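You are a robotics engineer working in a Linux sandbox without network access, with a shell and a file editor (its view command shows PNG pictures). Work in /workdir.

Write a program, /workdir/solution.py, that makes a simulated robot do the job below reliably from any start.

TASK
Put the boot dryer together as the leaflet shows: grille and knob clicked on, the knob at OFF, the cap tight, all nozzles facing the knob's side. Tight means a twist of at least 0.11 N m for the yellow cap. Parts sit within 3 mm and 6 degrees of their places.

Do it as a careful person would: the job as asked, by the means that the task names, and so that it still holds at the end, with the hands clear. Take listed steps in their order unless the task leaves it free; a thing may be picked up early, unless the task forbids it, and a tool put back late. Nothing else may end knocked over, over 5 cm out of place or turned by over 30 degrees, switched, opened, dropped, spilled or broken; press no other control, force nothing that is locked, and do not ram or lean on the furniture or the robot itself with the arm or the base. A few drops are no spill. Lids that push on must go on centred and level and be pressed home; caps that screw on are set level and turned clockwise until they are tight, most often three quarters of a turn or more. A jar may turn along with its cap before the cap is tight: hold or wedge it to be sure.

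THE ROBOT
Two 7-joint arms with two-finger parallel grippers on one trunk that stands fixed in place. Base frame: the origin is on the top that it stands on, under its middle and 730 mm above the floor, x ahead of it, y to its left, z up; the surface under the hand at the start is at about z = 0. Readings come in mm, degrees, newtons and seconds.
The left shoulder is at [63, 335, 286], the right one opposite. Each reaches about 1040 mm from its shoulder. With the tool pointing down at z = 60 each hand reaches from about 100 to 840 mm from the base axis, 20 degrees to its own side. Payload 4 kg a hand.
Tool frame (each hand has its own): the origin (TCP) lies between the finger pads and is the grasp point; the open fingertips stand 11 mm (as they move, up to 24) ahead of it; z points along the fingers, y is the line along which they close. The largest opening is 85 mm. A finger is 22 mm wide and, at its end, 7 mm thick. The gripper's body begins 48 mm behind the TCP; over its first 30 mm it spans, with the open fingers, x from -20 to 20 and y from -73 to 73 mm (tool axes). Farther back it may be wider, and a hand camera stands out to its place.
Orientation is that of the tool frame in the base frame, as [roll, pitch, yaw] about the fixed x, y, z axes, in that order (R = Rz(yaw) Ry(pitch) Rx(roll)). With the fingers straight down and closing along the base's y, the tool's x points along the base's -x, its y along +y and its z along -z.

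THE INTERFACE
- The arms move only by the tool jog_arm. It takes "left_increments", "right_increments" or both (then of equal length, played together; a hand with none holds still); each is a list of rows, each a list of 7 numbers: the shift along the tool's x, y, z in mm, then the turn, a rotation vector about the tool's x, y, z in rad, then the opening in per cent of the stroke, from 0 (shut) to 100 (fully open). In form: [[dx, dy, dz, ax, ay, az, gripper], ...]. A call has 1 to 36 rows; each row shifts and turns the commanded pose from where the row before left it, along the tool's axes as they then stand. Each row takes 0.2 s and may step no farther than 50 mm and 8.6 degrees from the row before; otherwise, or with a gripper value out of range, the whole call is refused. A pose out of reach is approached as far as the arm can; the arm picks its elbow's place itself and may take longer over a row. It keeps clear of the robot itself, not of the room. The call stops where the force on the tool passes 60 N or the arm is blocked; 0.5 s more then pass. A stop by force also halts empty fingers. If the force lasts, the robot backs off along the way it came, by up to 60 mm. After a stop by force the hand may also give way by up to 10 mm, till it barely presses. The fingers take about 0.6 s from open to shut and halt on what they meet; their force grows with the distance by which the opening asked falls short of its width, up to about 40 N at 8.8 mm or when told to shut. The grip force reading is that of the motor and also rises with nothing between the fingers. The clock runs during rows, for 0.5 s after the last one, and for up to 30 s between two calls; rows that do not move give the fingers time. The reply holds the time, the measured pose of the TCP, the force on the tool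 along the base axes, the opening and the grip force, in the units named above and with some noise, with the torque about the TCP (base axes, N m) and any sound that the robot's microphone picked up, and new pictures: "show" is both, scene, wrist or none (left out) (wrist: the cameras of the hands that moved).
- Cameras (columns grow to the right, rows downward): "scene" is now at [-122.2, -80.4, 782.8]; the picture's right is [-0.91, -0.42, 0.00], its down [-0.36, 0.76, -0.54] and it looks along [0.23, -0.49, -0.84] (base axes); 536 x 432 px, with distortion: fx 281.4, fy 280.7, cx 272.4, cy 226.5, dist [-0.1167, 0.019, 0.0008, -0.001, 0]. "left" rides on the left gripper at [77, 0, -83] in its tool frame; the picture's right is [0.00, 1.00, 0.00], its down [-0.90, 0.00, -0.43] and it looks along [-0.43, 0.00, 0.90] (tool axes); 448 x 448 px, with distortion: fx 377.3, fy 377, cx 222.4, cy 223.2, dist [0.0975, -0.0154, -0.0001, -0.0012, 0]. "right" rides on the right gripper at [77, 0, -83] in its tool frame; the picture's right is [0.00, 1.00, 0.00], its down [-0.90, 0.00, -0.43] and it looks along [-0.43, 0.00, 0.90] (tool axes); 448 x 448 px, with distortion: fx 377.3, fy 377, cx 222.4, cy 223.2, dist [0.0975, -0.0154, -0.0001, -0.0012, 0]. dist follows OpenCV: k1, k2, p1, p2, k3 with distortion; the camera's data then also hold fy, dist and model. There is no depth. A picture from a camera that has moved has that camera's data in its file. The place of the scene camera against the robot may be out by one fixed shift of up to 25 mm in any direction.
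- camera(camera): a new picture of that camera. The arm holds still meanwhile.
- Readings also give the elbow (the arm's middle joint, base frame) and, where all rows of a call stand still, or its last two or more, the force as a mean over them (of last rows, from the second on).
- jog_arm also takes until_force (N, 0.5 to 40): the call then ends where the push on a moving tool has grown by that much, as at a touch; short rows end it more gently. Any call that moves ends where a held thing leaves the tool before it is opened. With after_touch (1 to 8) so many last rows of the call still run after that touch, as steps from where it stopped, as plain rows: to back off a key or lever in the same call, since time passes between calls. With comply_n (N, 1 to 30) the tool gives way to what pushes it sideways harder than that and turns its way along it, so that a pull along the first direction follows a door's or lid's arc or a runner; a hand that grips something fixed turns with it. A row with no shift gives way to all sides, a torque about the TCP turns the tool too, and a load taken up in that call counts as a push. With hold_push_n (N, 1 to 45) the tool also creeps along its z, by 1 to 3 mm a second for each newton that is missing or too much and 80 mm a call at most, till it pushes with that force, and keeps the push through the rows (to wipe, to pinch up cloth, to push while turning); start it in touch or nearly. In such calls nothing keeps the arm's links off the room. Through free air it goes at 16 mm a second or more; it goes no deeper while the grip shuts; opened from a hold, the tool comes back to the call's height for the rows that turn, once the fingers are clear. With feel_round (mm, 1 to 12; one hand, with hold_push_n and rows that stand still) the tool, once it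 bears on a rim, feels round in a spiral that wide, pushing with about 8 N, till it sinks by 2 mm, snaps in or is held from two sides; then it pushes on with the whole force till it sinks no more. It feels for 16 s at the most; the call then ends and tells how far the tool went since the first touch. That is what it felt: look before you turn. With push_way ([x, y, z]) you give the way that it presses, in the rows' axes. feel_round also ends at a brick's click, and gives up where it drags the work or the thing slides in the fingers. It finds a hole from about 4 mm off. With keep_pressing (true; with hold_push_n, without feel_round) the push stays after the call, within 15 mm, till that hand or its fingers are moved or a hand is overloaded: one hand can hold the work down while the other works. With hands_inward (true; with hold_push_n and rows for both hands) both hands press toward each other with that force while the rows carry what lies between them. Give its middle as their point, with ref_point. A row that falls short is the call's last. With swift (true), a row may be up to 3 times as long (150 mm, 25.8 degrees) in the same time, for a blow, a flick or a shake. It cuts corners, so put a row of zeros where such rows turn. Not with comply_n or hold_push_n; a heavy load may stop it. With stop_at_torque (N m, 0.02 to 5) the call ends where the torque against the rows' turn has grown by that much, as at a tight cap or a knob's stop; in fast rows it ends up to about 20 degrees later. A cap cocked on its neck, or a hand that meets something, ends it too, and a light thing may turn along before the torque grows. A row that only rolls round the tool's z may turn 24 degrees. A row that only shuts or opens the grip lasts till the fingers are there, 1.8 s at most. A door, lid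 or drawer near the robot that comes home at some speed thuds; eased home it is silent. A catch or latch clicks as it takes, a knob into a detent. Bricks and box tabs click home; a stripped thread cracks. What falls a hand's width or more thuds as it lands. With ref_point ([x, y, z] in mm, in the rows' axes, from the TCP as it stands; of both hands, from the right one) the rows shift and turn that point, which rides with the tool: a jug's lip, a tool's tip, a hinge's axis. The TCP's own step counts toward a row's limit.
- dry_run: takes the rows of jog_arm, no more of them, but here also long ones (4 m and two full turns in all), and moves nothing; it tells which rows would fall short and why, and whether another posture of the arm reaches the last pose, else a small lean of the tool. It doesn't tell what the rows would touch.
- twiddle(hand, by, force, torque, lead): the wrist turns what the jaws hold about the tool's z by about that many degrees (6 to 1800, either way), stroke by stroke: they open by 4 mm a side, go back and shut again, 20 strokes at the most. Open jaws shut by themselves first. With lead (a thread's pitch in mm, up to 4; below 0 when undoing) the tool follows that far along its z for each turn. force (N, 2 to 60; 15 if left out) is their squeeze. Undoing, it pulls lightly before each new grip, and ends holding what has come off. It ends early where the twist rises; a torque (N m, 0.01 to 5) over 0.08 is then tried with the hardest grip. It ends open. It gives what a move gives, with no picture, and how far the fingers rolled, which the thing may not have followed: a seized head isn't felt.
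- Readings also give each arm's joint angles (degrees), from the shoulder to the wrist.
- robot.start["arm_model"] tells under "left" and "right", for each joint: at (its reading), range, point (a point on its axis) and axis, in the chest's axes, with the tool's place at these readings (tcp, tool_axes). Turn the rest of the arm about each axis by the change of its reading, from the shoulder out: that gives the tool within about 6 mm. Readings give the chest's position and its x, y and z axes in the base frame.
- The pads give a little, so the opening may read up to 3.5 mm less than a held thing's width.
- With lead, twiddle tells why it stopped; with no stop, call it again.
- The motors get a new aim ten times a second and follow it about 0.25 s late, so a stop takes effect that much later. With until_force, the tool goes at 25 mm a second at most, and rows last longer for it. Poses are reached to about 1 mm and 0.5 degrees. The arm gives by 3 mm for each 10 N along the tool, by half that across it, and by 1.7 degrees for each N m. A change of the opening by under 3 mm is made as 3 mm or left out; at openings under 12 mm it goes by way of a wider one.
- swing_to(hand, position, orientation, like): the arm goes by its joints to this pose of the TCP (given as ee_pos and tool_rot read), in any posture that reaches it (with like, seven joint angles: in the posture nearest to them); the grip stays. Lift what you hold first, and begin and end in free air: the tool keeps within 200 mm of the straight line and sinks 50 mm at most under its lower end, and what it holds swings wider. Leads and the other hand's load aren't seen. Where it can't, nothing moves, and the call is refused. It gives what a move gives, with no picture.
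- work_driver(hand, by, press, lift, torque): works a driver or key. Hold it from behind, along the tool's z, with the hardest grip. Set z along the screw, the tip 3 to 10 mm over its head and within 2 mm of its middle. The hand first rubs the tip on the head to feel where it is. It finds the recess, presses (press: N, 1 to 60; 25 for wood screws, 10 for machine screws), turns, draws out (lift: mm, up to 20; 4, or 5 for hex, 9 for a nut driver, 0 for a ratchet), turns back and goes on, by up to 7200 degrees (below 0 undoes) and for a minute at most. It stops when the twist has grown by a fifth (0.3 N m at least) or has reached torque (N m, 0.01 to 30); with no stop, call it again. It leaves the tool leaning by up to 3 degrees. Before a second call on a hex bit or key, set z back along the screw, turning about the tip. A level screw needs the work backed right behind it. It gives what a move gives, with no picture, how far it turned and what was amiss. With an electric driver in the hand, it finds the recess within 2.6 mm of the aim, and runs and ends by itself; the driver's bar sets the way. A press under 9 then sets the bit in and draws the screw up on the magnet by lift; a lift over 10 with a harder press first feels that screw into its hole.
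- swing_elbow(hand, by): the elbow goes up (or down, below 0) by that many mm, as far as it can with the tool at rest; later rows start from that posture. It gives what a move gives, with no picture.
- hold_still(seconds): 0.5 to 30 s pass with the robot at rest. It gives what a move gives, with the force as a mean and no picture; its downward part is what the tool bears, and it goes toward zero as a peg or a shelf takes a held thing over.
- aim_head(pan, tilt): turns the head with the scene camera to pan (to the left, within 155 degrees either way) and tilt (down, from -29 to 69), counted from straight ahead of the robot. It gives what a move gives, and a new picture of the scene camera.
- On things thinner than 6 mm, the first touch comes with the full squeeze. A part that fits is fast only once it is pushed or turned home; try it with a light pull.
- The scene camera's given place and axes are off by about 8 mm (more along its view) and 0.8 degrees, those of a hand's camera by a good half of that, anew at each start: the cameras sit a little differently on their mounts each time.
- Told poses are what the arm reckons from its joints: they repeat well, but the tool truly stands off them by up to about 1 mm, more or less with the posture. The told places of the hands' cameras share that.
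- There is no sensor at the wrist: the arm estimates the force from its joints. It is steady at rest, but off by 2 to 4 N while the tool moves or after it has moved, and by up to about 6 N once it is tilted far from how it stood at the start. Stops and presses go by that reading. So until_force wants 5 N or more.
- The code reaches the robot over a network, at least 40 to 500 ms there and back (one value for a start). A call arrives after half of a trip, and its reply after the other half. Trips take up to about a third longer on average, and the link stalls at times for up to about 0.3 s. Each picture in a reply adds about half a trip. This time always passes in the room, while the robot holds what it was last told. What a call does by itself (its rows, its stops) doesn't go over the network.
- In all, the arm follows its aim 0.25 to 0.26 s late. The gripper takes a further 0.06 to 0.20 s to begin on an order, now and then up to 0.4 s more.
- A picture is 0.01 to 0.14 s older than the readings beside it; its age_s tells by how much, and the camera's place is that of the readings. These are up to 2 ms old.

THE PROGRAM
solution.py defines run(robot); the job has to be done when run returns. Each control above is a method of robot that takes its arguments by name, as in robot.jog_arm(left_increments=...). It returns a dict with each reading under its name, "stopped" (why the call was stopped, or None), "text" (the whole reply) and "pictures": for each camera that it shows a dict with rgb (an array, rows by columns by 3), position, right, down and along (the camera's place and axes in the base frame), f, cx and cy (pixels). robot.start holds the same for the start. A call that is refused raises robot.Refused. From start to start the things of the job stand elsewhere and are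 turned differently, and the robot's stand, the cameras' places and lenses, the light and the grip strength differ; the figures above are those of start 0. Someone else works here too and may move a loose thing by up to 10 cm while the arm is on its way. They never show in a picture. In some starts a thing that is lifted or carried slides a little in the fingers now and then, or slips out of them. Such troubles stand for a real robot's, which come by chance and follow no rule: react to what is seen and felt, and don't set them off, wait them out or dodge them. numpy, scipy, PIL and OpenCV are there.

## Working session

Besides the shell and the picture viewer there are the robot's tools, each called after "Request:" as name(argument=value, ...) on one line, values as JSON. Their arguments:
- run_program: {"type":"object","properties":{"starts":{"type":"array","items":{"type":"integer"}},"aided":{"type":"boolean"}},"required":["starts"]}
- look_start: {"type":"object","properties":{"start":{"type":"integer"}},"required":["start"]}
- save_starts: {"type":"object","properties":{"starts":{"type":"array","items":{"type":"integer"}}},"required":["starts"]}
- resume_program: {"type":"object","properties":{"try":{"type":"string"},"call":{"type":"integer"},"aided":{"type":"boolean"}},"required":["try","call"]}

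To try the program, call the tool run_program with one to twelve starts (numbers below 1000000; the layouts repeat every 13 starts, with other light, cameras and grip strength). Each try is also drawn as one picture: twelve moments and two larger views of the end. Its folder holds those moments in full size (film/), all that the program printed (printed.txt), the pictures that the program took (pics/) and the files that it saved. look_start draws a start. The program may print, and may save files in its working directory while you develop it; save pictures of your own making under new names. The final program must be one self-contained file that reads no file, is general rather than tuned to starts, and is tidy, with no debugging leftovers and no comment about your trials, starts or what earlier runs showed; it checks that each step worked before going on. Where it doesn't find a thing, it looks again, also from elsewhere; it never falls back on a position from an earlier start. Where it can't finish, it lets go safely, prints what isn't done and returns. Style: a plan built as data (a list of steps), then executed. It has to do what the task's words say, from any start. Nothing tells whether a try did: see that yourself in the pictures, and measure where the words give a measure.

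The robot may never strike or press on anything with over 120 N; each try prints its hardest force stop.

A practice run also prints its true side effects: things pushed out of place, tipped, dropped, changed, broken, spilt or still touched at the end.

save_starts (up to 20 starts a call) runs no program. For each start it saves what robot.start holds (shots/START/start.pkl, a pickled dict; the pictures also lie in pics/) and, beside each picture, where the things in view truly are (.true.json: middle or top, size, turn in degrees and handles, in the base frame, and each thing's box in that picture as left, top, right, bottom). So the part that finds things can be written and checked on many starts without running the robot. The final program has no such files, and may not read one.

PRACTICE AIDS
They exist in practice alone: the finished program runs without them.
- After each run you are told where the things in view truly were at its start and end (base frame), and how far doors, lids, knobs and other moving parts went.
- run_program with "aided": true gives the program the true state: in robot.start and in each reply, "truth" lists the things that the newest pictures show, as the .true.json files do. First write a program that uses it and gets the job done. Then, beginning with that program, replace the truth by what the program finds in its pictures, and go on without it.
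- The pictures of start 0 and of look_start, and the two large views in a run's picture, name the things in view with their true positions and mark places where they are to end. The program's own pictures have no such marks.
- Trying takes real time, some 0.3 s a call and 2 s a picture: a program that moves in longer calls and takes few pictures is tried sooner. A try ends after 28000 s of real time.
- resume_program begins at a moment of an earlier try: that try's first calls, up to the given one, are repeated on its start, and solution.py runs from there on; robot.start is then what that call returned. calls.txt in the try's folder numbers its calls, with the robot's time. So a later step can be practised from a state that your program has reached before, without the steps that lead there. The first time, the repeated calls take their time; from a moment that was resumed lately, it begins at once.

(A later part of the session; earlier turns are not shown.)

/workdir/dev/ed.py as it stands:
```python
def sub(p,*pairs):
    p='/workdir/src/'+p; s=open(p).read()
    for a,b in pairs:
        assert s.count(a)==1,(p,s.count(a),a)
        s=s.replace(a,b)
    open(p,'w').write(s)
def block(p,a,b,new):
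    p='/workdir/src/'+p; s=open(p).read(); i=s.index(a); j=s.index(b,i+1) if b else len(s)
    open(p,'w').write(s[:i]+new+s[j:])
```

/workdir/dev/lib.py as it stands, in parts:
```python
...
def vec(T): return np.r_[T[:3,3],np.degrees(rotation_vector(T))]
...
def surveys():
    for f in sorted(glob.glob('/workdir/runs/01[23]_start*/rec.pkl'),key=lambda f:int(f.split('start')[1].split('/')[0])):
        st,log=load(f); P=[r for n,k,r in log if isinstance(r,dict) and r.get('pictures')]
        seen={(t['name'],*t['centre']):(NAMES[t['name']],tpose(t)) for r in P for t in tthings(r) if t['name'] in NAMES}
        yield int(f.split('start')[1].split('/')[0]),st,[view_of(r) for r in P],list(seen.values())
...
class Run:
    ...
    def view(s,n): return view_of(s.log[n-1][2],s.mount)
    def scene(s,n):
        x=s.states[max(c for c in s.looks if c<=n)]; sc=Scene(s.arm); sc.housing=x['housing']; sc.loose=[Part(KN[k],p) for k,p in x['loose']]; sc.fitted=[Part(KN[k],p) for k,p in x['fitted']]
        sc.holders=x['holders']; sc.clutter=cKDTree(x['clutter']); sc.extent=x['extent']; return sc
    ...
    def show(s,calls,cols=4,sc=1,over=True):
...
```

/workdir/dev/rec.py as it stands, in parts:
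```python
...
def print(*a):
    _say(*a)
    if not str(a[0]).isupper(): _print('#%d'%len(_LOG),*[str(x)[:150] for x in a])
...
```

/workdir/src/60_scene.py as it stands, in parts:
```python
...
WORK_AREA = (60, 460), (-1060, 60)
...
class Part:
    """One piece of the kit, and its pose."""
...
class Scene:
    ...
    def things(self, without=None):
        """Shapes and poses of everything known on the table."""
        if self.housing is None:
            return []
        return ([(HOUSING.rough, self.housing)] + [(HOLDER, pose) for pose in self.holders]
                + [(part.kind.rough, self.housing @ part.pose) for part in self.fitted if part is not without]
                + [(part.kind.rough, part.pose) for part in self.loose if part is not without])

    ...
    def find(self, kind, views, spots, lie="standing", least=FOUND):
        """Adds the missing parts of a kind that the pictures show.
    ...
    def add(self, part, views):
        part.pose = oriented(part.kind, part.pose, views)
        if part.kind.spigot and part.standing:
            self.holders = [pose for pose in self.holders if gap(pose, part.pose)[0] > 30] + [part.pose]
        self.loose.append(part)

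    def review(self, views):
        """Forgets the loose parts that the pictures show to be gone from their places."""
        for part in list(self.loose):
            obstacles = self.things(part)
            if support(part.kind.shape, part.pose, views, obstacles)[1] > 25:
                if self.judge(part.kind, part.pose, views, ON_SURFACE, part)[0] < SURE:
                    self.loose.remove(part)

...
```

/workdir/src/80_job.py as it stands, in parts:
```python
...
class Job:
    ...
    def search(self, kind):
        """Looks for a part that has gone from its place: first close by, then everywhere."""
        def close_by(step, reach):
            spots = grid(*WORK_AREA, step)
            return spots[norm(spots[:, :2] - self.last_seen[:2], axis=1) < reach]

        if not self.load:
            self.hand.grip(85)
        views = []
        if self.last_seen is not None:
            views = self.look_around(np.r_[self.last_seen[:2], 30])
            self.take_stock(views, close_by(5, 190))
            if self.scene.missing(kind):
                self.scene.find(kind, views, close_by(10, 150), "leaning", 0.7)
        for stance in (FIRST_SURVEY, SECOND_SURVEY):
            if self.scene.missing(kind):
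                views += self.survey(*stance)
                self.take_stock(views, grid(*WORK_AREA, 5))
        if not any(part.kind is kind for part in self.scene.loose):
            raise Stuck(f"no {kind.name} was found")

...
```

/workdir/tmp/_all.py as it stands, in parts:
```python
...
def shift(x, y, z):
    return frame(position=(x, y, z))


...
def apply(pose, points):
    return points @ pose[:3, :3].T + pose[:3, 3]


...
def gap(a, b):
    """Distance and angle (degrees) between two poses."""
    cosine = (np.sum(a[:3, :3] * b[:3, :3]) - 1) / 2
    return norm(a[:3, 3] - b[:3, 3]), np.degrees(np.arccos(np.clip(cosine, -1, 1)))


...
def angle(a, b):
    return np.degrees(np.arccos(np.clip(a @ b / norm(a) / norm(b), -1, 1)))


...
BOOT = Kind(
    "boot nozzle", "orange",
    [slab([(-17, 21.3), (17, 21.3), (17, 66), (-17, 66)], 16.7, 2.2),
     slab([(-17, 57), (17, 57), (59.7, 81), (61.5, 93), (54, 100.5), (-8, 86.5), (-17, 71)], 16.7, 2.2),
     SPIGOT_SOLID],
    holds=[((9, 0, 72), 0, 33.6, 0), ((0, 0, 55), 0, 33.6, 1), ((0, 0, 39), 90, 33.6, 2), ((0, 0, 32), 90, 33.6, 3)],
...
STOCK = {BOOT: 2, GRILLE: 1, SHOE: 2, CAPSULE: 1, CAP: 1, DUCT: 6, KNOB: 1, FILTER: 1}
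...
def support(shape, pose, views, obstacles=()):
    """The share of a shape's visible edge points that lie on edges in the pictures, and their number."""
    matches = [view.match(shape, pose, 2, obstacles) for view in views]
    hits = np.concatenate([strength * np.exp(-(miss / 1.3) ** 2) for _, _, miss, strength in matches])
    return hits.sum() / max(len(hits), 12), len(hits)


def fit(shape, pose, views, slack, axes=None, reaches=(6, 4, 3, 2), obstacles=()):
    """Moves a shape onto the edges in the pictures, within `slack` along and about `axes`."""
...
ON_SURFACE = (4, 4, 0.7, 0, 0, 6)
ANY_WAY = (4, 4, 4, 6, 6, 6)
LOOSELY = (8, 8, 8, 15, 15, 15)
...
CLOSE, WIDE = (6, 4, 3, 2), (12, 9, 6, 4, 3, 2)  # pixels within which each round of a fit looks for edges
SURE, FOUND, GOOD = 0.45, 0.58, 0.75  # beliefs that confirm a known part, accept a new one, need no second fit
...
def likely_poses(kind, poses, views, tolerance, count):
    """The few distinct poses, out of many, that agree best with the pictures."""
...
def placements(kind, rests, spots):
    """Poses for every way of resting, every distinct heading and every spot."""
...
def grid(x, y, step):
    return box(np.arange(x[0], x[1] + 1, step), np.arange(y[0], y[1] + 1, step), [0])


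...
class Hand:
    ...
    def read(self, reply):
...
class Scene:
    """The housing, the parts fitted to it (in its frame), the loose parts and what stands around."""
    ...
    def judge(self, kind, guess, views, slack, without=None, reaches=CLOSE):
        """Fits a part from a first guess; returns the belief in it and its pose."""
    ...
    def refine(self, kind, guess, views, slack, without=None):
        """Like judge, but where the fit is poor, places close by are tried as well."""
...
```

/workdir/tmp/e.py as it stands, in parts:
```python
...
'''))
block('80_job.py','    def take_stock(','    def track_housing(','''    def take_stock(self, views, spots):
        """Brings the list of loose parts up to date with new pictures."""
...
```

View /workdir/tmp/m.png

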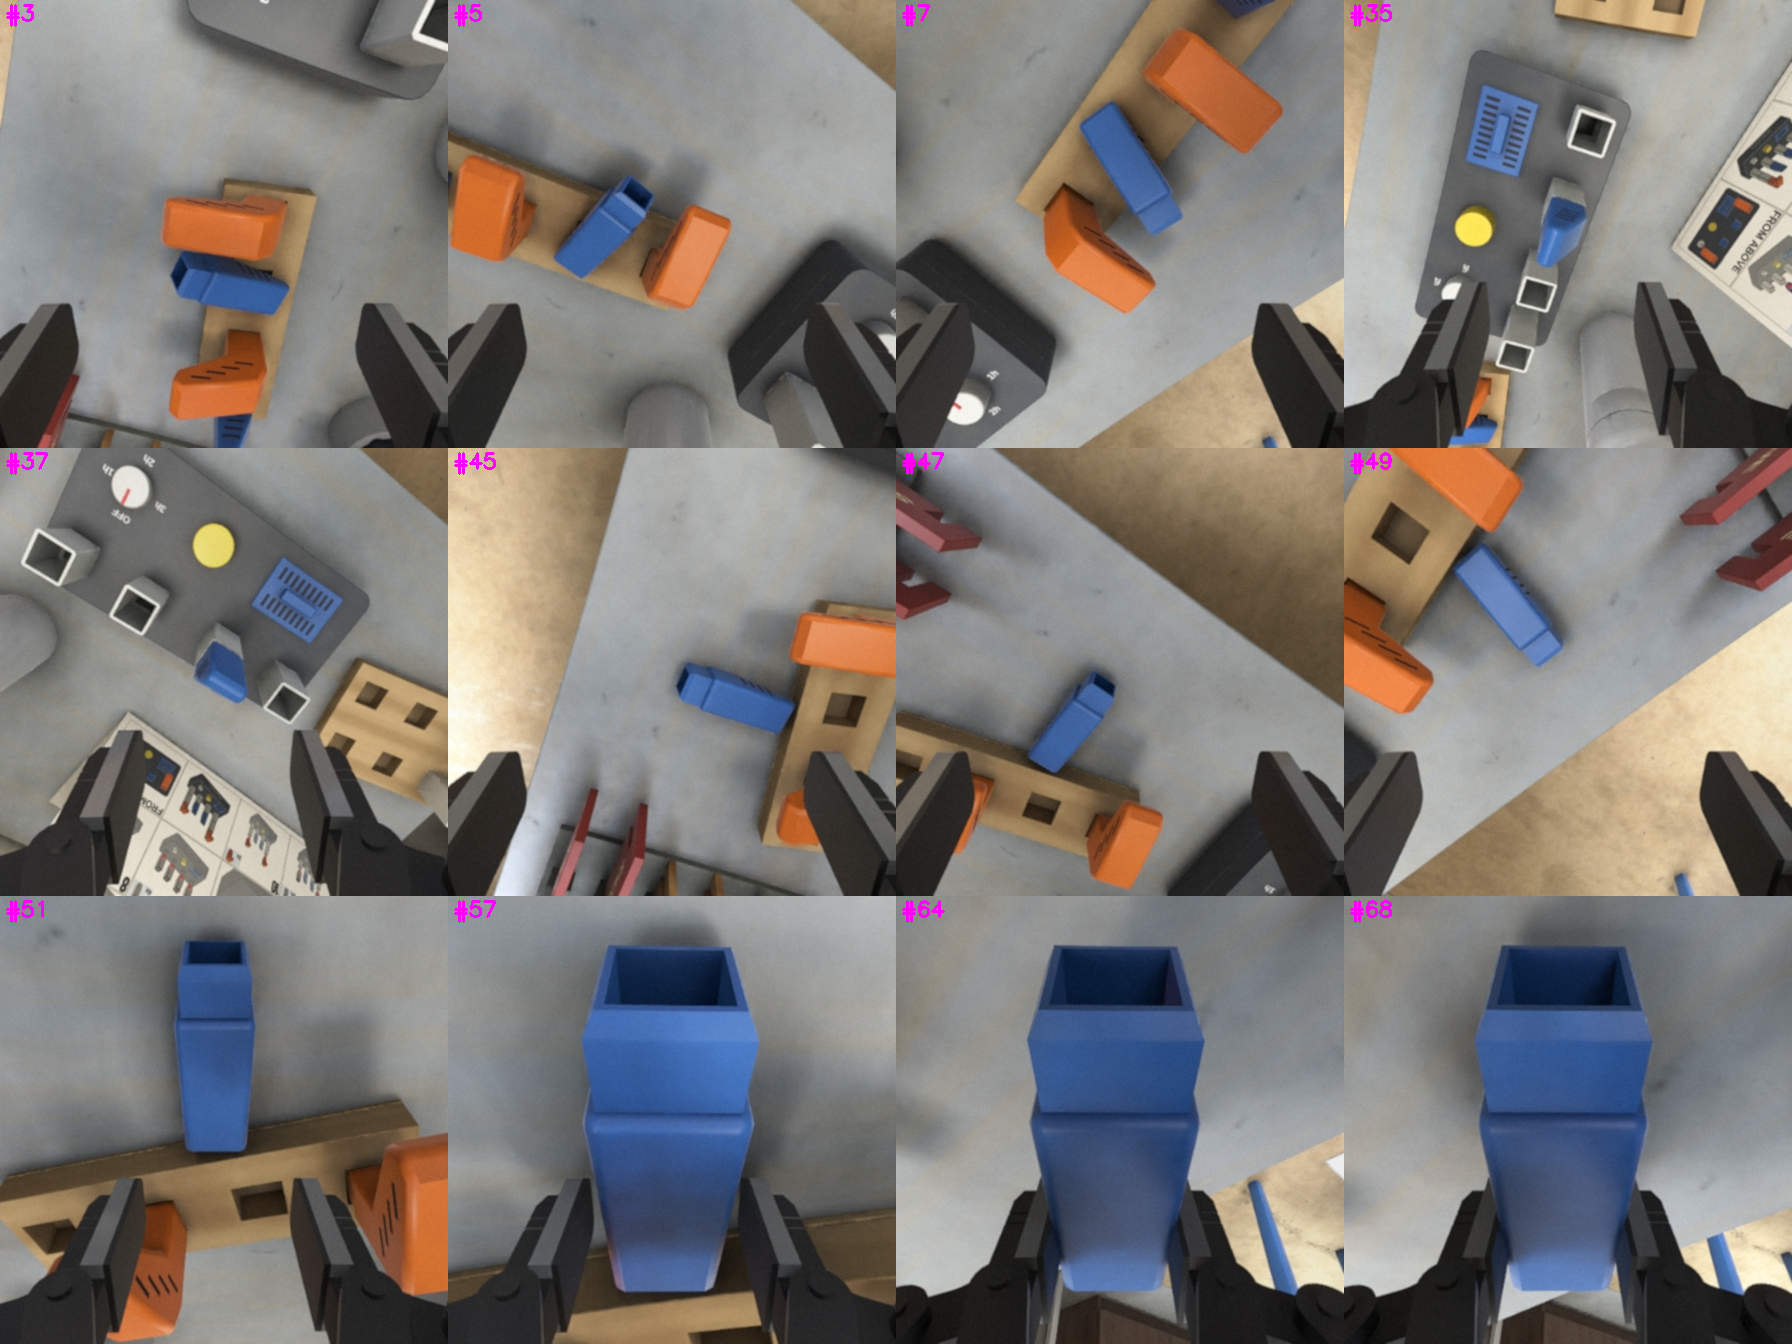

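Request:
resume_program(try="029_start8", call=337)

```text
start 8: the program ran to its end; ended at 1415 s after 284 calls; force stops 0; side effects: none; picture: runs/035_start8/film.png
truly, at the start (base frame, mm): fan housing middle [252.0, -486.0, 38.0], turned 92.0 degrees; air duct middle [281.0, -881.0, 51.0], turned 101.0 degrees; air duct middle [202.0, -897.0, 51.0], turned 101.0 degrees; air duct middle [266.0, -811.0, 51.0], turned 101.0 degrees; air duct middle [188.0, -827.0, 51.0], turned 101.0 degrees; air duct middle [252.0, -740.0, 51.0], turned 101.0 degrees; air duct middle [174.0, -756.0, 51.0], turned 101.0 degrees; orange boot nozzle middle [243.0, -204.0, 56.0], turned 102.0 degrees; blue shoe nozzle middle [205.0, -143.0, 59.0], turned 102.0 degrees; orange boot nozzle middle [213.0, -71.0, 56.0], turned 102.0 degrees; blue shoe nozzle middle [176.0, -10.0, 59.0], turned 102.0 degrees; white filter middle [400.0, -874.0, 8.0], turned 93.0 degrees; green scent capsule middle [418.0, -243.0, 21.0], turned 83.0 degrees; blue grille middle [393.0, -713.0, 12.0], turned 88.0 degrees; yellow cap middle [329.0, -144.0, 13.0], turned 77.0 degrees; timer knob middle [361.0, -56.0, 9.0], turned 142.0 degrees
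truly, at the end (base frame, mm): fan housing middle [252.0, -486.0, 38.0], turned 92.0 degrees; air duct middle [202.0, -362.0, 160.0], turned 92.0 degrees; air duct middle [202.0, -362.0, 90.0], turned -178.0 degrees; air duct middle [206.0, -442.0, 90.0], turned -178.0 degrees; orange boot nozzle middle [253.0, -205.0, 54.0], turned 102.0 degrees; blue shoe nozzle middle [205.0, -442.0, 168.0], turned 92.0 degrees; blue grille middle [293.0, -574.0, 71.0], turned 92.0 degrees; yellow cap middle [289.0, -470.0, 78.0], turned 19.0 degrees; timer knob middle [286.0, -380.0, 75.0], turned 92.0 degrees; red side board middle [390.0, 170.0, 43.0], turned 90.0 degrees; nozzle holder middle [198.0, -110.0, 13.0], turned 102.0 degrees; red side board middle [336.0, 170.0, 43.0], turned 90.0 degrees; divider middle [282.0, 170.0, 43.0], turned 90.0 degrees; divider middle [228.0, 170.0, 43.0], turned 90.0 degrees; end board middle [174.0, 170.0, 103.0], turned 90.0 degrees; board stand middle [255.0, 170.0, 16.0], turned 90.0 degrees
#44 Trying again to plug a shoe nozzle onto column 3: the shoe nozzle had to be slid to where it can be gripped.
#58 Trying again to plug a shoe nozzle onto column 3: the fingers did not get hold of the shoe nozzle.
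#70 Trying again to plug a shoe nozzle onto column 3: the shoe nozzle had to be slid to where it can be gripped.
#282 Could not plug a boot nozzle onto column 4: no boot nozzle was found.
#284 Not done: plug a boot nozzle onto column 4.
cpu 200 MB 286
```

```bash
cd /workdir && cat runs/035_start8/printed.txt; cat > tmp/t.py <<'E'
exec(open('/workdir/dev/lib.py').read())
R=Run('035_start8')
print(R.looks)
for n in R.looks:
    st=R.states[n]; print(n,[(np.round(p[:3,3]).tolist(),round(angle(p[:3,2],Z))) for k,p in st['loose'] if k=='boot nozzle'],end='; ')
L=[n for n in R.looks if n>245]
R.show(L[:12],4)
E
python3 tmp/t.py; cat src/40_find.py
```

```text
#44 Trying again to plug a shoe nozzle onto column 3: the shoe nozzle had to be slid to where it can be gripped.
#58 Trying again to plug a shoe nozzle onto column 3: the fingers did not get hold of the shoe nozzle.
#70 Trying again to plug a shoe nozzle onto column 3: the shoe nozzle had to be slid to where it can be gripped.
#282 Could not plug a boot nozzle onto column 4: no boot nozzle was found.
#284 Not done: plug a boot nozzle onto column 4.
cpu 200 MB 286
[3, 5, 7, 9, 15, 22, 26, 33, 35, 37, 39, 47, 49, 51, 53, 56, 61, 63, 65, 73, 75, 77, 79, 83, 91, 95, 106, 108, 110, 114, 120, 127, 131, 138, 142, 146, 152, 156, 161, 163, 169, 176, 180, 187, 190, 192, 194, 196, 198, 200, 202, 204, 206, 208, 210, 212, 214, 217, 219, 221, 227, 234, 238, 242, 249, 252, 254, 256, 258, 260, 262, 264, 266, 268, 270, 272, 274, 276, 280, 282]
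3 [([191.0, -76.0, 6.0], 0), ([220.0, -209.0, 5.0], 0)]; 5 [([191.0, -76.0, 6.0], 0), ([220.0, -209.0, 5.0], 0)]; 7 [([191.0, -76.0, 6.0], 0), ([220.0, -209.0, 5.0], 0)]; 9 [([191.0, -76.0, 6.0], 0)]; 15 [([191.0, -76.0, 6.0], 0)]; 22 [([191.0, -76.0, 6.0], 0)]; 26 [([191.0, -76.0, 6.0], 0)]; 33 [([191.0, -76.0, 6.0], 0)]; 35 [([191.0, -76.0, 6.0], 0)]; 37 [([191.0, -76.0, 6.0], 0)]; 39 [([191.0, -76.0, 6.0], 0)]; 47 [([191.0, -76.0, 6.0], 0)]; 49 [([191.0, -76.0, 6.0], 0)]; 51 [([191.0, -76.0, 6.0], 0)]; 53 [([191.0, -76.0, 6.0], 0)]; 56 [([191.0, -76.0, 6.0], 0)]; 61 [([191.0, -76.0, 6.0], 0)]; 63 [([191.0, -76.0, 6.0], 0)]; 65 [([191.0, -76.0, 6.0], 0)]; 73 [([191.0, -76.0, 6.0], 0)]; 75 [([191.0, -76.0, 6.0], 0)]; 77 [([191.0, -76.0, 6.0], 0)]; 79 [([191.0, -76.0, 6.0], 0)]; 83 [([191.0, -76.0, 6.0], 0)]; 91 [([191.0, -76.0, 6.0], 0)]; 95 [([191.0, -76.0, 6.0], 0)]; 106 [([191.0, -76.0, 6.0], 0)]; 108 [([191.0, -76.0, 6.0], 0)]; 110 [([191.0, -76.0, 6.0], 0)]; 114 [([191.0, -76.0, 6.0], 0)]; 120 [([191.0, -76.0, 6.0], 0)]; 127 [([191.0, -76.0, 6.0], 0)]; 131 [([191.0, -76.0, 6.0], 0)]; 138 [([191.0, -76.0, 6.0], 0)]; 142 [([191.0, -76.0, 6.0], 0)]; 146 [([191.0, -76.0, 6.0], 0)]; 152 [([191.0, -76.0, 6.0], 0)]; 156 [([191.0, -76.0, 6.0], 0)]; 161 [([191.0, -76.0, 6.0], 0)]; 163 [([191.0, -76.0, 6.0], 0)]; 169 [([191.0, -76.0, 6.0], 0)]; 176 [([191.0, -76.0, 6.0], 0)]; 180 [([191.0, -76.0, 6.0], 0)]; 187 [([191.0, -76.0, 6.0], 0)]; 190 [([191.0, -76.0, 6.0], 0)]; 192 [([191.0, -76.0, 6.0], 0)]; 194 [([191.0, -76.0, 6.0], 0)]; 196 [([191.0, -76.0, 6.0], 0)]; 198 [([191.0, -76.0, 6.0], 0)]; 200 [([191.0, -76.0, 6.0], 0)]; 202 [([191.0, -76.0, 6.0], 0)]; 204 [([191.0, -76.0, 6.0], 0)]; 206 [([191.0, -76.0, 6.0], 0)]; 208 [([191.0, -76.0, 6.0], 0)]; 210 [([191.0, -76.0, 6.0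], 0)]; 212 [([191.0, -76.0, 6.0], 0)]; 214 [([191.0, -76.0, 6.0], 0)]; 217 [([191.0, -76.0, 6.0], 0)]; 219 [([191.0, -76.0, 6.0], 0)]; 221 [([191.0, -76.0, 6.0], 0)]; 227 [([191.0, -77.0, 5.0], 0)]; 234 []; 238 []; 242 []; 249 []; 252 []; 254 []; 256 []; 258 []; 260 []; 262 []; 264 []; 266 []; 268 []; 270 []; 272 []; 274 []; 276 []; 280 []; 282 []; 
# ---------------------------------------------------------------- finding things

# How far a fit may move a guess: along x, y, z (mm) and about them (degrees).
ON_SURFACE = (4, 4, 0.7, 0, 0, 6)
ANY_WAY = (4, 4, 4, 6, 6, 6)
LOOSELY = (8, 8, 8, 15, 15, 15)
SETTLED = (3, 3, 0.7, 1.5, 1.5, 4)
SEATED = (1.5, 1.5, 1, 1.5, 1.5, 2)
IN_FINGERS = (1.5, 0.4, 1.5, 0.4, 2, 0.4)
CLOSE, WIDE = (6, 4, 3, 2), (12, 9, 6, 4, 3, 2)  # pixels within which each round of a fit looks for edges
SURE, FOUND, GOOD = 0.45, 0.58, 0.75  # beliefs that confirm a known part, accept a new one, need no second fit


def near_colour(colour, spots, views):
    """Which spots have the colour close above them in some picture."""
    return np.any([view.coloured(spots + offset, colour)[1]
                   for view in views for offset in box((-14, 0, 14), (-14, 0, 14), [14])], axis=0)


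def colour_share(kind, poses, views):
    """For each pose, the share of the part's core that shows its colour."""
    points = np.einsum("nij,mj->nmi", poses[:, :3, :3], kind.core) + poses[:, None, :3, 3]
    seen, right = np.sum([view.coloured(points, kind.colour) for view in views], axis=(0, 3))
    return right / np.maximum(seen, 5)


def edge_share(shape, poses, views, tolerance):
    """For each pose, the share of the shape's edges that have a like edge within `tolerance` mm."""
    rotations, places = poses[:, :3, :3], poses[:, :3, 3]
    hits, counts = np.zeros((2, len(poses)))
    for view in views:
        centres = rotations @ shape.centre + places
        near = np.flatnonzero(np.abs(view.project(centres) - view.size / 2).max(1) < 0.55 * view.size[0])
        if not len(near):
            continue
        radius = tolerance * view.lens["f"] / np.median(norm(centres[near] - view.eye, axis=1))
        owner, sample = np.nonzero(shape.showing(np.einsum("nji,nj->ni", rotations[near], view.eye - places[near])))
        owner = near[owner]
        points = np.einsum("nij,nj->ni", rotations[owner], shape.points[sample]) + places[owner]
        pixels = view.project(points)
        ahead = view.project(points + np.einsum("nij,nj->ni", rotations[owner], shape.tangents[sample])) - pixels
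        direction = np.round(np.arctan2(ahead[:, 1], ahead[:, 0]) * DIRECTIONS / np.pi).astype(int) % DIRECTIONS
        cells = view.cells(pixels)
        seen = ~view.blind[cells]
        hits += np.bincount(owner, seen * view.edge_maps(max(2, round(radius)))[(direction, *cells)], len(poses))
        counts += np.bincount(owner, seen, len(poses))
    return hits / 255 / (counts + 6)


def likely_poses(kind, poses, views, tolerance, count):
    """The few distinct poses, out of many, that agree best with the pictures."""
    scores = np.zeros(len(poses))
    for chunk in np.array_split(np.arange(len(poses)), len(poses) // 1000 + 1):
        colour = colour_share(kind, poses[chunk], views)
        chunk, colour = chunk[colour > 0.5], colour[colour > 0.5]
        scores[chunk] = np.sqrt(colour) * edge_share(kind.rough, poses[chunk], views, tolerance)
    for view in views:
        view.maps.clear()
    order = np.argsort(-scores)[:min(4000, np.sum(scores > 0.2))]
    corners = kind.shape.corners[[0, len(kind.shape.corners) // 2, -1]]
    places = np.einsum("nij,mj->nmi", poses[order, :3, :3], corners) + poses[order, None, :3, 3]
    chosen = []
    while len(order) and len(chosen) < count:
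        chosen.append(poses[order[0]].astype(float))
        apart = norm(places - places[0], axis=2).max(1) > 3 * tolerance
        if sum(gap(pose, chosen[-1])[0] < 30 for pose in chosen) > count / 4:
            apart &= norm(poses[order, :3, 3] - chosen[-1][:3, 3], axis=1) > 30
        order, places = order[apart], places[apart]
    return chosen


def belief(kind, pose, views, obstacles=()):
    """How well the pictures bear out that the part is there, from 0 to 1."""
    points = apply(pose, kind.core)
    shown = np.array([np.array(view.coloured(points, kind.colour)) & view.clear(points, obstacles) for view in views])
    seen, right = shown.sum(axis=(0, 2))
    return support(kind.shape, pose, views, obstacles)[0] * min(1, (right + 1) / (0.7 * seen + 1))


def outline_merit(shape, pose, view):
    """How much more of a shape's outline lies on edges in a picture than off them; crowded points count less."""
    points, _, miss, strength = view.match(shape, pose, 4)
    pixels = view.project(points)
    crowd = np.sum(norm(pixels[:, None] - pixels, axis=2) < 8, axis=1)
    return np.sum((strength * np.exp(-(miss / 1.5) ** 2) - 0.5) / crowd)


def held_pose(kind, expected, view):
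    """The pose in which a part shows between the fingers, where it may have slid or swivelled."""
    def fitted(guess):
        return fit(kind.shape, guess, [view], IN_FINGERS, view.tool, (9, 6, 4, 3))

    poses = [fitted(expected)]
    if support(kind.shape, poses[0], [view])[0] < 0.7:
        slides = np.array([shift(x, 0, z) for x in range(-15, 16, 3) for z in range(-12, 25, 3)])
        for pitch in range(-45, 46, 5):
            guesses = view.tool @ slides @ turn(Y, pitch) @ inv(view.tool) @ expected
            scores = np.sqrt(colour_share(kind, guesses, [view])) * edge_share(kind.shape, guesses, [view], 2)
            poses.append(fitted(guesses[scores.argmax()]))
    best = max(poses, key=lambda pose: outline_merit(kind.shape, pose, view) + (
        3 if pose is poses[0] else -gap(pose, poses[0])[1] / 10))
    return best if support(kind.shape, best, [view])[0] > 0.35 else expected


def placements(kind, rests, spots):
    """Poses for every way of resting, every distinct heading and every spot."""
    stances = []
    for rest in rests:
        period = 360 / kind.symmetry if abs(rest[2, 2]) > 0.99 else 360
        step = min(period, max(10, 400 / kind.shape.radius)) if kind.shape.radius < 100 else 6
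        stances += [turn(Z, yaw) @ rest for yaw in np.linspace(0, period, round(period / step), endpoint=False)]
    poses = np.tile(np.float32(stances), (len(spots), 1, 1, 1))
    poses[:, :, :3, 3] += spots[:, None]
    return poses.reshape(-1, 4, 4)


def grid(x, y, step):
    return box(np.arange(x[0], x[1] + 1, step), np.arange(y[0], y[1] + 1, step), [0])


def aim_pointer(pose, views):
    """The knob's pose turned so that its red mark runs toward -x; None if the mark doesn't show."""
    face = grid((-16, 16), (-16, 16), 0.4)
    face = face[norm(face, axis=1) < 16]
    points = apply(pose, face + KNOB.height * Z)
    heading = np.zeros(3)
    for view in views:
        if apply(inv(pose), view.eye)[2] < 40 or not view.clear(points).all():
            continue
        red, green, blue = cv2.remap(view.image, view.project(points)[None].astype(np.float32), None,
                                     cv2.INTER_LINEAR)[0].T
        redness = red / (green + blue)
        redness = np.clip(redness / np.median(redness) - 1.08, 0, 1)
        middle = redness @ face / (redness.sum() + 1e-9)
        if redness.mean() < 0.004 or norm(middle) < 4:
            continue
        way = middle / norm(middle)
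        for _ in range(3):
            ahead, aside = (face - middle) @ way, (face - middle) @ np.cross(Z, way)
            weights = (redness + 1e-6) * np.clip(5.5 - np.abs(ahead), 0, 1) * (np.abs(aside) < 4)
            slope = np.polyfit(ahead, aside, 1, w=np.sqrt(weights))[0]
            way = apply(turn(Z, np.degrees(np.arctan(slope))), way)
        heading += way / norm(view.eye - pose[:3, 3]) ** 3
    return pose @ turn(Z, np.degrees(np.arctan2(-heading[1], -heading[0]))) if heading.any() else None


def oriented(kind, pose, views):
    """Settles what a round part's outline leaves open: which end is its hollow foot, and where its mark points."""
    if kind.symmetry != ROUND or kind.reversible:
        return pose
    ends = [pose, pose @ kind.flip]
    evidence = [(share - SURE) * count for share, count in (support(kind.shape, end, views) for end in ends)]
    ends = ends[::-1] if evidence[1] > evidence[0] + 2 else ends
    pointed = [aim_pointer(end, views) for end in ends if kind.pointer]
    return next((end for end in pointed if end is not None), ends[0])
```

View /workdir/tmp/m.png

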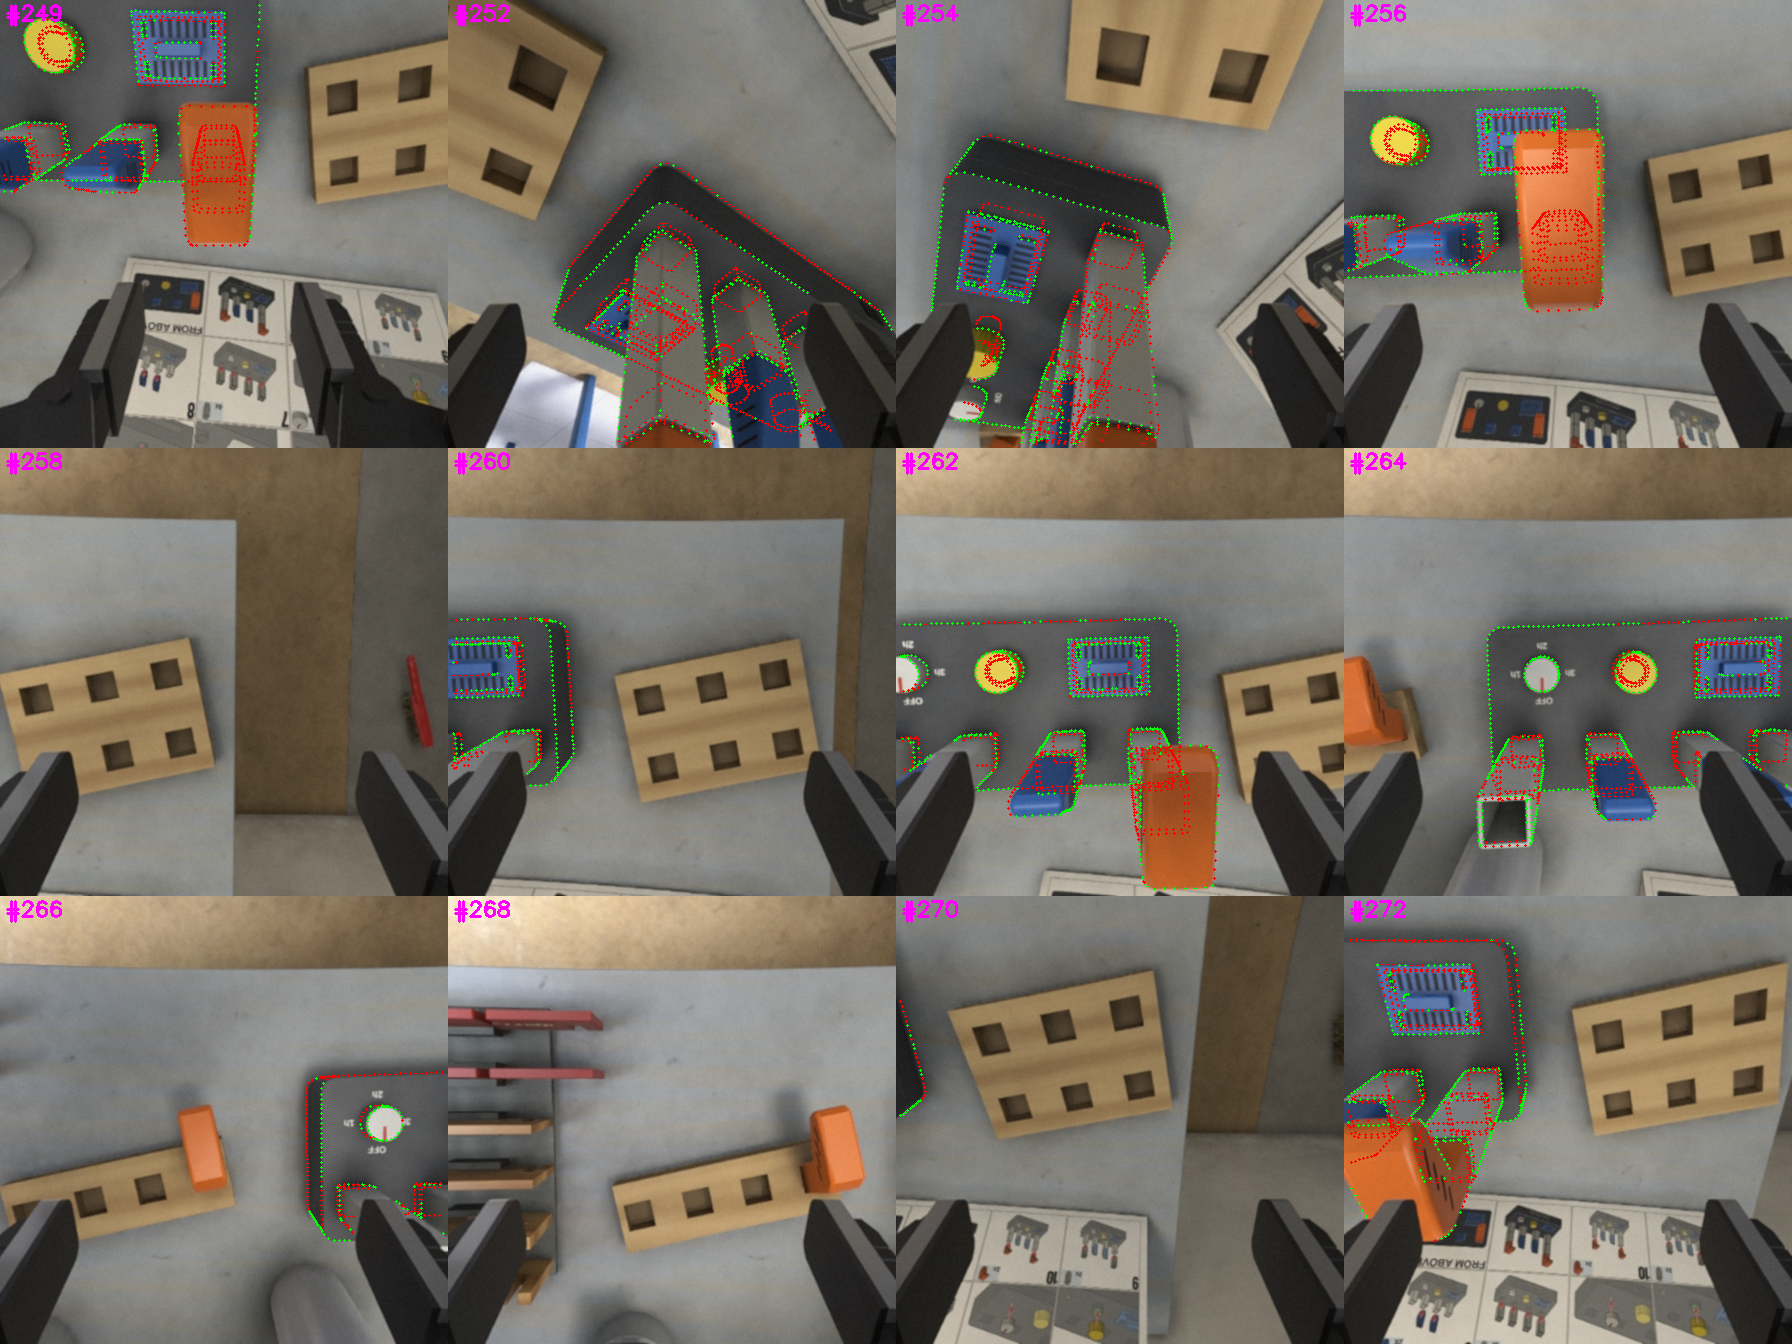

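```bash
cd /workdir && cat > tmp/t.py <<'E'
exec(open('/workdir/dev/lib.py').read())
import time
R=Run('035_start8')
sc=R.scene(3); part=[p for p in sc.loose if p.kind is BOOT][1]
for looks in ([3,5,7],[264,266,268],[266],[264,266,268,280,282]):
    V=[R.view(n) for n in looks]
    s0,p0=sc.judge(BOOT,part.pose,V,ON_SURFACE,part)
    s1,p1=sc.judge(BOOT,part.pose,V,LOOSELY,part,WIDE); s2,p2=sc.judge(BOOT,p1,V,ANY_WAY,part)
    s3,p3=sc.refine(BOOT,part.pose,V,ON_SURFACE,part)
    s4,p4=sc.judge(BOOT,p3,V,LOOSELY,part,WIDE); s5,p5=sc.judge(BOOT,p4,V,ANY_WAY,part)
    print(looks,'plain %.2f loose %.2f any %.2f refine %.2f then %.2f'%(s0,s1,s2,s3,s5),vec(p2),vec(p3),vec(p5))
E
python3 tmp/t.py; sed -n 1,200p src/30_camera.py | grep -n "def fit" -A48
```

```text
[3, 5, 7] plain 0.32 loose 0.42 any 0.58 refine 0.45 then 0.87 [ 219.07 -210.84   10.27    1.52   12.44   13.4 ] [ 236.08 -210.4     6.52    0.     -0.     14.98] [ 217.54 -210.74   12.56    1.     16.81   11.85]
[264, 266, 268] plain 0.35 loose 0.39 any 0.38 refine 0.53 then 0.86 [ 205.87 -209.41    5.68    6.57    6.04   17.89] [ 237.11 -209.37    6.16    0.     -0.     10.08] [ 218.23 -209.19   11.83    1.82   16.33   12.23]
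[266] plain 0.37 loose 0.38 any 0.61 refine 0.79 then 0.90 [ 198.14 -219.46   33.91   -1.06   31.5    14.75] [ 237.22 -209.37    5.12    0.     -0.     10.  ] [ 230.93 -207.01    5.06    2.59    3.84   11.59]
[264, 266, 268, 280, 282] plain 0.39 loose 0.40 any 0.43 refine 0.51 then 0.61 [ 220.68 -207.15    5.11    4.12    2.72   12.47] [ 236.84 -209.38    6.49    0.      0.     10.4 ] [ 220.58 -206.94    5.61    3.59   10.5    12.36]
161:def fit(shape, pose, views, slack, axes=None, reaches=(6, 4, 3, 2), obstacles=()):
162-    """Moves a shape onto the edges in the pictures, within `slack` along and about `axes`."""
163-    axes = shift(*apply(pose, shape.centre)) if axes is None else axes
164-    travelled, start = np.zeros(6), inv(axes) @ pose
165-    for reach in reaches:
166-        points, gradient, miss, strength = map(
167-            np.concatenate, zip(*(view.match(shape, pose, reach, obstacles) for view in views)))
168-        jacobian = leverage(points, gradient, axes @ shift(*travelled[:3]))
169-        travelled = travelled + robust_step(jacobian, miss, strength, np.array(slack, float), travelled, reach)
170-        pose = axes @ nudge(travelled) @ start
171-    return pose
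172-
173-
174-def calibrate(views, housing, mount):
175-    """Fits the camera's offset on the hand and the housing's pose together."""
176-    slack = np.array([8, 8, 12, 1, 1, 1, 30, 30, 0.1, 0, 0, 10.0])
177-    for reach in (10, 8, 6, 4, 3, 2, 2):
178-        rows = []
179-        for view in views:
180-            points, gradient, miss, strength = view.match(HOUSING.shape, housing, reach)
181-            rows.append((np.c_[-leverage(points, gradient, view.pose), leverage(points, gradient, housing)],
182-                         miss, strength))
183-        travelled = np.r_[mount[:3, 3], np.degrees(rotation_vector(mount)), 0, 0, housing[2, 3], 0, 0, 0]
184-        step = robust_step(*map(np.concatenate, zip(*rows)), slack, travelled, reach)
185-        mount, housing = mount @ nudge(step[:6]), housing @ nudge(step[6:])
186-        for view in views:
187-            view.remount(mount)
188-    return housing, mount
189-
```

```bash
cd /workdir && cat > tmp/t2.py <<'E'
exec(open('/workdir/dev/ed.py').read())
block('60_scene.py','    def refine(self','    def locate','''    def refine(self, kind, guess, views, slack, without=None):
        """Like judge, but where the fit is poor, places close by are tried, and then a lean."""
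        score, pose = self.judge(kind, guess, views, slack, without, WIDE)
        if score < GOOD:
            spot = apply(guess, kind.shape.centre) * (1, 1, 0)
            nearby = placements(kind, [shift(*-spot) @ guess], spot + grid((-24, 24), (-24, 24), 3))
            others = [self.judge(kind, other, views, slack, without)
                      for other in likely_poses(kind, nearby, views, 2.5, 16)]
            score, pose = max(others + [(score, pose)], key=lambda entry: entry[0] + 0.08 * (entry[1] is pose))
        if score < GOOD and len(views) > 1:
            leaning = self.judge(kind, pose, views, LOOSELY, without, WIDE)[1]
            leaning_score, leaning = self.judge(kind, leaning, views, ANY_WAY, without)
            if leaning_score > max(score + 0.15, FOUND):
                return leaning_score, leaning
        return score, pose

''')
block('60_scene.py','    def review(self','    def note_surroundings','''    def review(self, views):
        """Forgets the loose parts that the pictures show to be gone, and follows those that were only knocked."""
        for part in list(self.loose):
            if (support(part.kind.shape, part.pose, views, self.things(part))[1] > 25
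                    and self.judge(part.kind, part.pose, views, ON_SURFACE, part)[0] < SURE):
                self.loose.remove(part)
                score, pose = self.refine(part.kind, part.pose, views, ON_SURFACE)
                if score > GOOD:
                    self.add(Part(part.kind, pose), views)

''')
E
python3 tmp/t2.py; cat > tmp/t.py <<'E'
exec(open('/workdir/dev/lib.py').read())
import time
R=Run('035_start8')
sc=R.scene(3); V=[R.view(n) for n in (3,5,7)]; t=time.process_time(); sc.review(V); print([(p.kind.name,vec(p.pose)) for p in sc.loose if p.kind is BOOT],time.process_time()-t)
sc=R.scene(258); V=[R.view(n) for n in (252,254,256,258,260,262,264,266,268)]
sc.find(BOOT,V,grid(*WORK_AREA,5),'standing',GOOD); print([(p.kind.name,vec(p.pose)) for p in sc.loose if p.kind is BOOT],time.process_time()-t)
E
python3 tmp/t.py; sed -n 1,60p tmp/f.py; cat dev/par.sh
```

```text
[('boot nozzle', array([191.03, -76.32,   5.84,  -0.  ,  -0.  ,  12.3 ])), ('boot nozzle', array([ 217.54, -210.74,   12.56,    1.  ,   16.81,   11.85]))] 0.9776882729999999
[('boot nozzle', array([ 218.04, -208.64,   12.18,    2.2 ,   16.45,   12.18]))] 5.39654466
exec(open('/workdir/dev/lib.py').read())
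import time
T={s%13:seen for s,st,V,seen in surveys()}
dirs=sorted(d for a in ('018','019','020') for d in glob.glob('/workdir/runs/%s_*'%a) if os.path.exists(d+'/rec.pkl'))
for i,d in enumerate(dirs):
    if i%2!=int(sys.argv[1]): continue
    R=Run(d.split('/')[-1]); s=int(d.split('start')[1]); seen=T[s%13]
    n=min(c for c in R.looks if R.states[c]['loose']); V=[R.view(c) for c in R.looks if R.states[c]['housing'] is None]
    sc=Scene(R.arm); V=V[:6]; V0=[view_of(R.log[c-1][2]) for c in R.looks[:6]]; ok=sc.find_housing(V0,grid(*WORK_AREA,15)); H=R.states[n]['housing']; line='H%s %.0f,%.0f'%(ok,*gap(sc.housing if ok else H,H)); sc.housing=H
    for k,n in STOCK.items():
        sc.find(k,V,grid(*WORK_AREA,5))
        P=[p for p in sc.loose if p.kind is k]
        err=np.max([min((gap(p.pose,q@a) for kk,q in seen if kk is k for a in k.alike),key=sum) for p in P] or [(0,0)],0)
        b=min([sc.judge(k,p.pose,V,ON_SURFACE,p)[0] for p in P] or [0])
        STOCK[k]+=1; F=FOUND; FOUND=0.05; hs=list(sc.holders); m=len(sc.loose); sc.find(k,V,grid(*WORK_AREA,5)); nb=0
        for p in sc.loose[m:]: nb=max(nb,sc.judge(k,p.pose,V,ON_SURFACE,p)[0])
        sc.loose=sc.loose[:m]; sc.holders=hs; STOCK[k]-=1; FOUND=F
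        if len(P)<n or b<.75 or nb>.45 or err[0]>4 or (err[1]>4 and k.symmetry<9): line+=' %s%s %.2f/%.2f e%.1f,%.0f'%(k.name[:4],'!MISS'*(len(P)<n),b,nb,*err)
    print(s,len(V),line,flush=True)
#!/bin/bash
# runs a script twice (arg 0 / 1) in parallel
export OMP_NUM_THREADS=1 OPENBLAS_NUM_THREADS=1
python3 $1 0 $2 > /workdir/tmp/o0.txt 2>&1 & sleep 0.7; python3 $1 1 $2 > /workdir/tmp/o1.txt 2>&1; wait; cat /workdir/tmp/o0.txt /workdir/tmp/o1.txt
```

```bash
cd /workdir && cat > tmp/f.py <<'E'
exec(open('/workdir/dev/lib.py').read())
import time
T={s%13:seen for s,st,V,seen in surveys()}
dirs=sorted(d for a in ('018','019','020','026') for d in glob.glob('/workdir/runs/%s_*'%a) if os.path.exists(d+'/rec.pkl'))
for i,d in enumerate(dirs):
    if i%2!=int(sys.argv[1]): continue
    R=Run(d.split('/')[-1]); s=int(d.split('start')[1]); seen=T[s%13]
    n=min(c for c in R.looks if R.states[c]['loose']); V=[R.view(c) for c in R.looks if R.states[c]['housing'] is None]
    sc=Scene(R.arm); V=V[:6]; H=R.states[n]['housing']; line=''; sc.housing=H
    for k,n in STOCK.items():
        sc.find(k,V,grid(*WORK_AREA,5))
        P=[p for p in sc.loose if p.kind is k]
        err=np.max([min((gap(p.pose,q@a) for kk,q in seen if kk is k for a in k.alike),key=sum) for p in P] or [(0,0)],0)
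        b=min([sc.judge(k,p.pose,V,ON_SURFACE,p)[0] for p in P] or [0])
        STOCK[k]+=1; hs=list(sc.holders); m=len(sc.loose); sc.find(k,V,grid(*WORK_AREA,5),least=0.05); nb=0
        for p in sc.loose[m:]: nb=max(nb,sc.judge(k,p.pose,V,ON_SURFACE,p)[0])
        sc.loose=sc.loose[:m]; sc.holders=hs; STOCK[k]-=1
        if len(P)<n or b<.75 or nb>.45 or err[0]>4 or (err[1]>4 and k.symmetry<9) or not all(p.standing for p in P): line+=' %s%s %.2f/%.2f e%.1f,%.0f %s'%(k.name[:4],'!MISS'*(len(P)<n),b,nb,*err,'LEAN'*(not all(p.standing for p in P)))
    print(s,len(V),line,flush=True)
E
time dev/par.sh tmp/f.py
```

```text
1 6 
3 6  boot 0.78/0.46 e0.9,1  duct 0.88/0.50 e0.8,1 
10 6  boot 0.74/0.00 e1.3,0  gril 0.84/0.50 e1.3,0  duct 0.83/0.48 e1.2,1 
12 6  gril 0.85/0.48 e1.2,0  duct 0.87/0.54 e1.0,1  filt 0.73/0.00 e1.2,0 
5 6  boot 0.77/0.58 e1.7,1  gril 0.86/0.49 e1.1,0  duct 0.92/0.56 e1.0,1 
7 6  gril 0.85/0.50 e1.1,0  filt 0.74/0.53 e1.4,0 
9 6  boot 0.88/0.55 e1.3,0  duct 0.86/0.54 e1.9,1 
27 6 
30 6  boot 0.87/0.49 e1.6,1  gril 0.86/0.50 e2.1,0  duct 0.88/0.58 e2.1,0 
32 6  boot 0.78/0.47 e1.2,0  duct 0.90/0.53 e1.0,1 
35 6  duct 0.86/0.53 e1.0,0 
37 6 
3 6  boot 0.83/0.50 e0.9,1  duct 0.87/0.52 e0.9,1 
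35 6  boot 0.82/0.53 e1.4,0  duct 0.86/0.55 e1.2,0 
5 6  boot 0.76/0.47 e1.4,1  gril 0.87/0.54 e1.0,0  duct 0.92/0.51 e1.0,0 
2 6  boot 0.90/0.50 e1.5,1  gril 0.84/0.53 e0.8,0  duct 0.90/0.54 e0.8,0 
0 6  boot 0.89/0.56 e1.5,0  gril 0.86/0.51 e1.3,0  duct 0.92/0.56 e1.0,0 
11 6  gril 0.86/0.50 e1.1,0 
4 6  boot 0.79/0.45 e2.2,1  gril 0.84/0.51 e2.3,0  duct 0.85/0.55 e1.4,1 
6 6  gril 0.87/0.46 e1.0,0  duct 0.93/0.51 e1.2,1 
8 6  duct 0.82/0.46 e1.3,1 
26 6  boot 0.86/0.48 e1.3,0  gril 0.85/0.58 e1.4,0  duct 0.87/0.52 e1.1,1 
29 6  boot 0.81/0.52 e1.4,1  duct 0.85/0.57 e1.3,1 
31 6  gril 0.88/0.50 e0.6,0  duct 0.90/0.54 e0.8,2 
33 6  gril 0.85/0.55 e1.5,0  filt 0.76/0.54 e0.9,0 
36 6  boot 0.78/0.46 e1.3,1  gril 0.84/0.47 e0.8,0  duct 0.90/0.55 e0.9,1 
12 6  gril 0.84/0.46 e0.8,0  duct 0.87/0.57 e1.1,1  filt 0.73/0.00 e1.4,0 
33 6  gril 0.86/0.60 e1.8,0  duct 0.91/0.45 e1.6,1  filt 0.75/0.52 e0.9,0 
37 6 
real	9m2.629s
user	17m23.349s
sys	0m1.252s
```

```bash
cd /workdir && cat > tmp/t2.py <<'E'
exec(open('/workdir/dev/ed.py').read())
sub('40_find.py',('''SURE, FOUND, GOOD = 0.45, 0.58, 0.75  # beliefs that confirm a known part, accept a new one, need no second fit
''','''# Beliefs that confirm a known part, accept a new one, accept a leaning one, and need no second fit.
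SURE, FOUND, FOUND_LEANING, GOOD = 0.45, 0.58, 0.7, 0.75
'''))
sub('60_scene.py',('max(score + 0.15, FOUND)','max(score + 0.15, FOUND_LEANING)'))
sub('80_job.py',('"leaning", 0.7)','"leaning", FOUND_LEANING)'))
E
python3 tmp/t2.py; python3 dev/resume.py 029_start8 337 "shoe nozzle onto column 2" 257 -188 6
```

```text
1988 solution.py
```

Request:
resume_program(try="029_start8", call=337)

```text
start 8: the program ran to its end; ended at 1073 s after 204 calls; force stops 0; side effects: none; picture: runs/036_start8/film.png
truly, at the start (base frame, mm): fan housing middle [252.0, -486.0, 38.0], turned 92.0 degrees; air duct middle [281.0, -881.0, 51.0], turned 101.0 degrees; air duct middle [202.0, -897.0, 51.0], turned 101.0 degrees; air duct middle [266.0, -811.0, 51.0], turned 101.0 degrees; air duct middle [188.0, -827.0, 51.0], turned 101.0 degrees; air duct middle [252.0, -740.0, 51.0], turned 101.0 degrees; air duct middle [174.0, -756.0, 51.0], turned 101.0 degrees; orange boot nozzle middle [243.0, -204.0, 56.0], turned 102.0 degrees; blue shoe nozzle middle [205.0, -143.0, 59.0], turned 102.0 degrees; orange boot nozzle middle [213.0, -71.0, 56.0], turned 102.0 degrees; blue shoe nozzle middle [176.0, -10.0, 59.0], turned 102.0 degrees; white filter middle [400.0, -874.0, 8.0], turned 93.0 degrees; green scent capsule middle [418.0, -243.0, 21.0], turned 83.0 degrees; blue grille middle [393.0, -713.0, 12.0], turned 88.0 degrees; yellow cap middle [329.0, -144.0, 13.0], turned 77.0 degrees; timer knob middle [361.0, -56.0, 9.0], turned 142.0 degrees
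truly, at the end (base frame, mm): fan housing middle [252.0, -486.0, 38.0], turned 92.0 degrees; air duct middle [202.0, -362.0, 160.0], turned 92.0 degrees; air duct middle [212.0, -613.0, 160.0], turned 92.0 degrees; air duct middle [209.0, -532.0, 90.0], turned 92.0 degrees; air duct middle [211.0, -612.0, 90.0], turned 92.0 degrees; air duct middle [202.0, -363.0, 90.0], turned -178.0 degrees; air duct middle [205.0, -442.0, 90.0], turned -178.0 degrees; orange boot nozzle middle [234.0, -612.0, 235.0], turned 92.0 degrees; blue shoe nozzle middle [208.0, -532.0, 168.0], turned 91.0 degrees; orange boot nozzle middle [225.0, -361.0, 235.0], turned 92.0 degrees; blue shoe nozzle middle [205.0, -442.0, 168.0], turned 92.0 degrees; blue grille middle [293.0, -574.0, 71.0], turned 92.0 degrees; yellow cap middle [289.0, -470.0, 78.0], turned 19.0 degrees; timer knob middle [286.0, -380.0, 75.0], turned 92.0 degrees; red side board middle [390.0, 170.0, 43.0], turned 90.0 degrees; red side board middle [336.0, 170.0, 43.0], turned 90.0 degrees
#204 The boot dryer is put together.
cpu 16 MB 142
```

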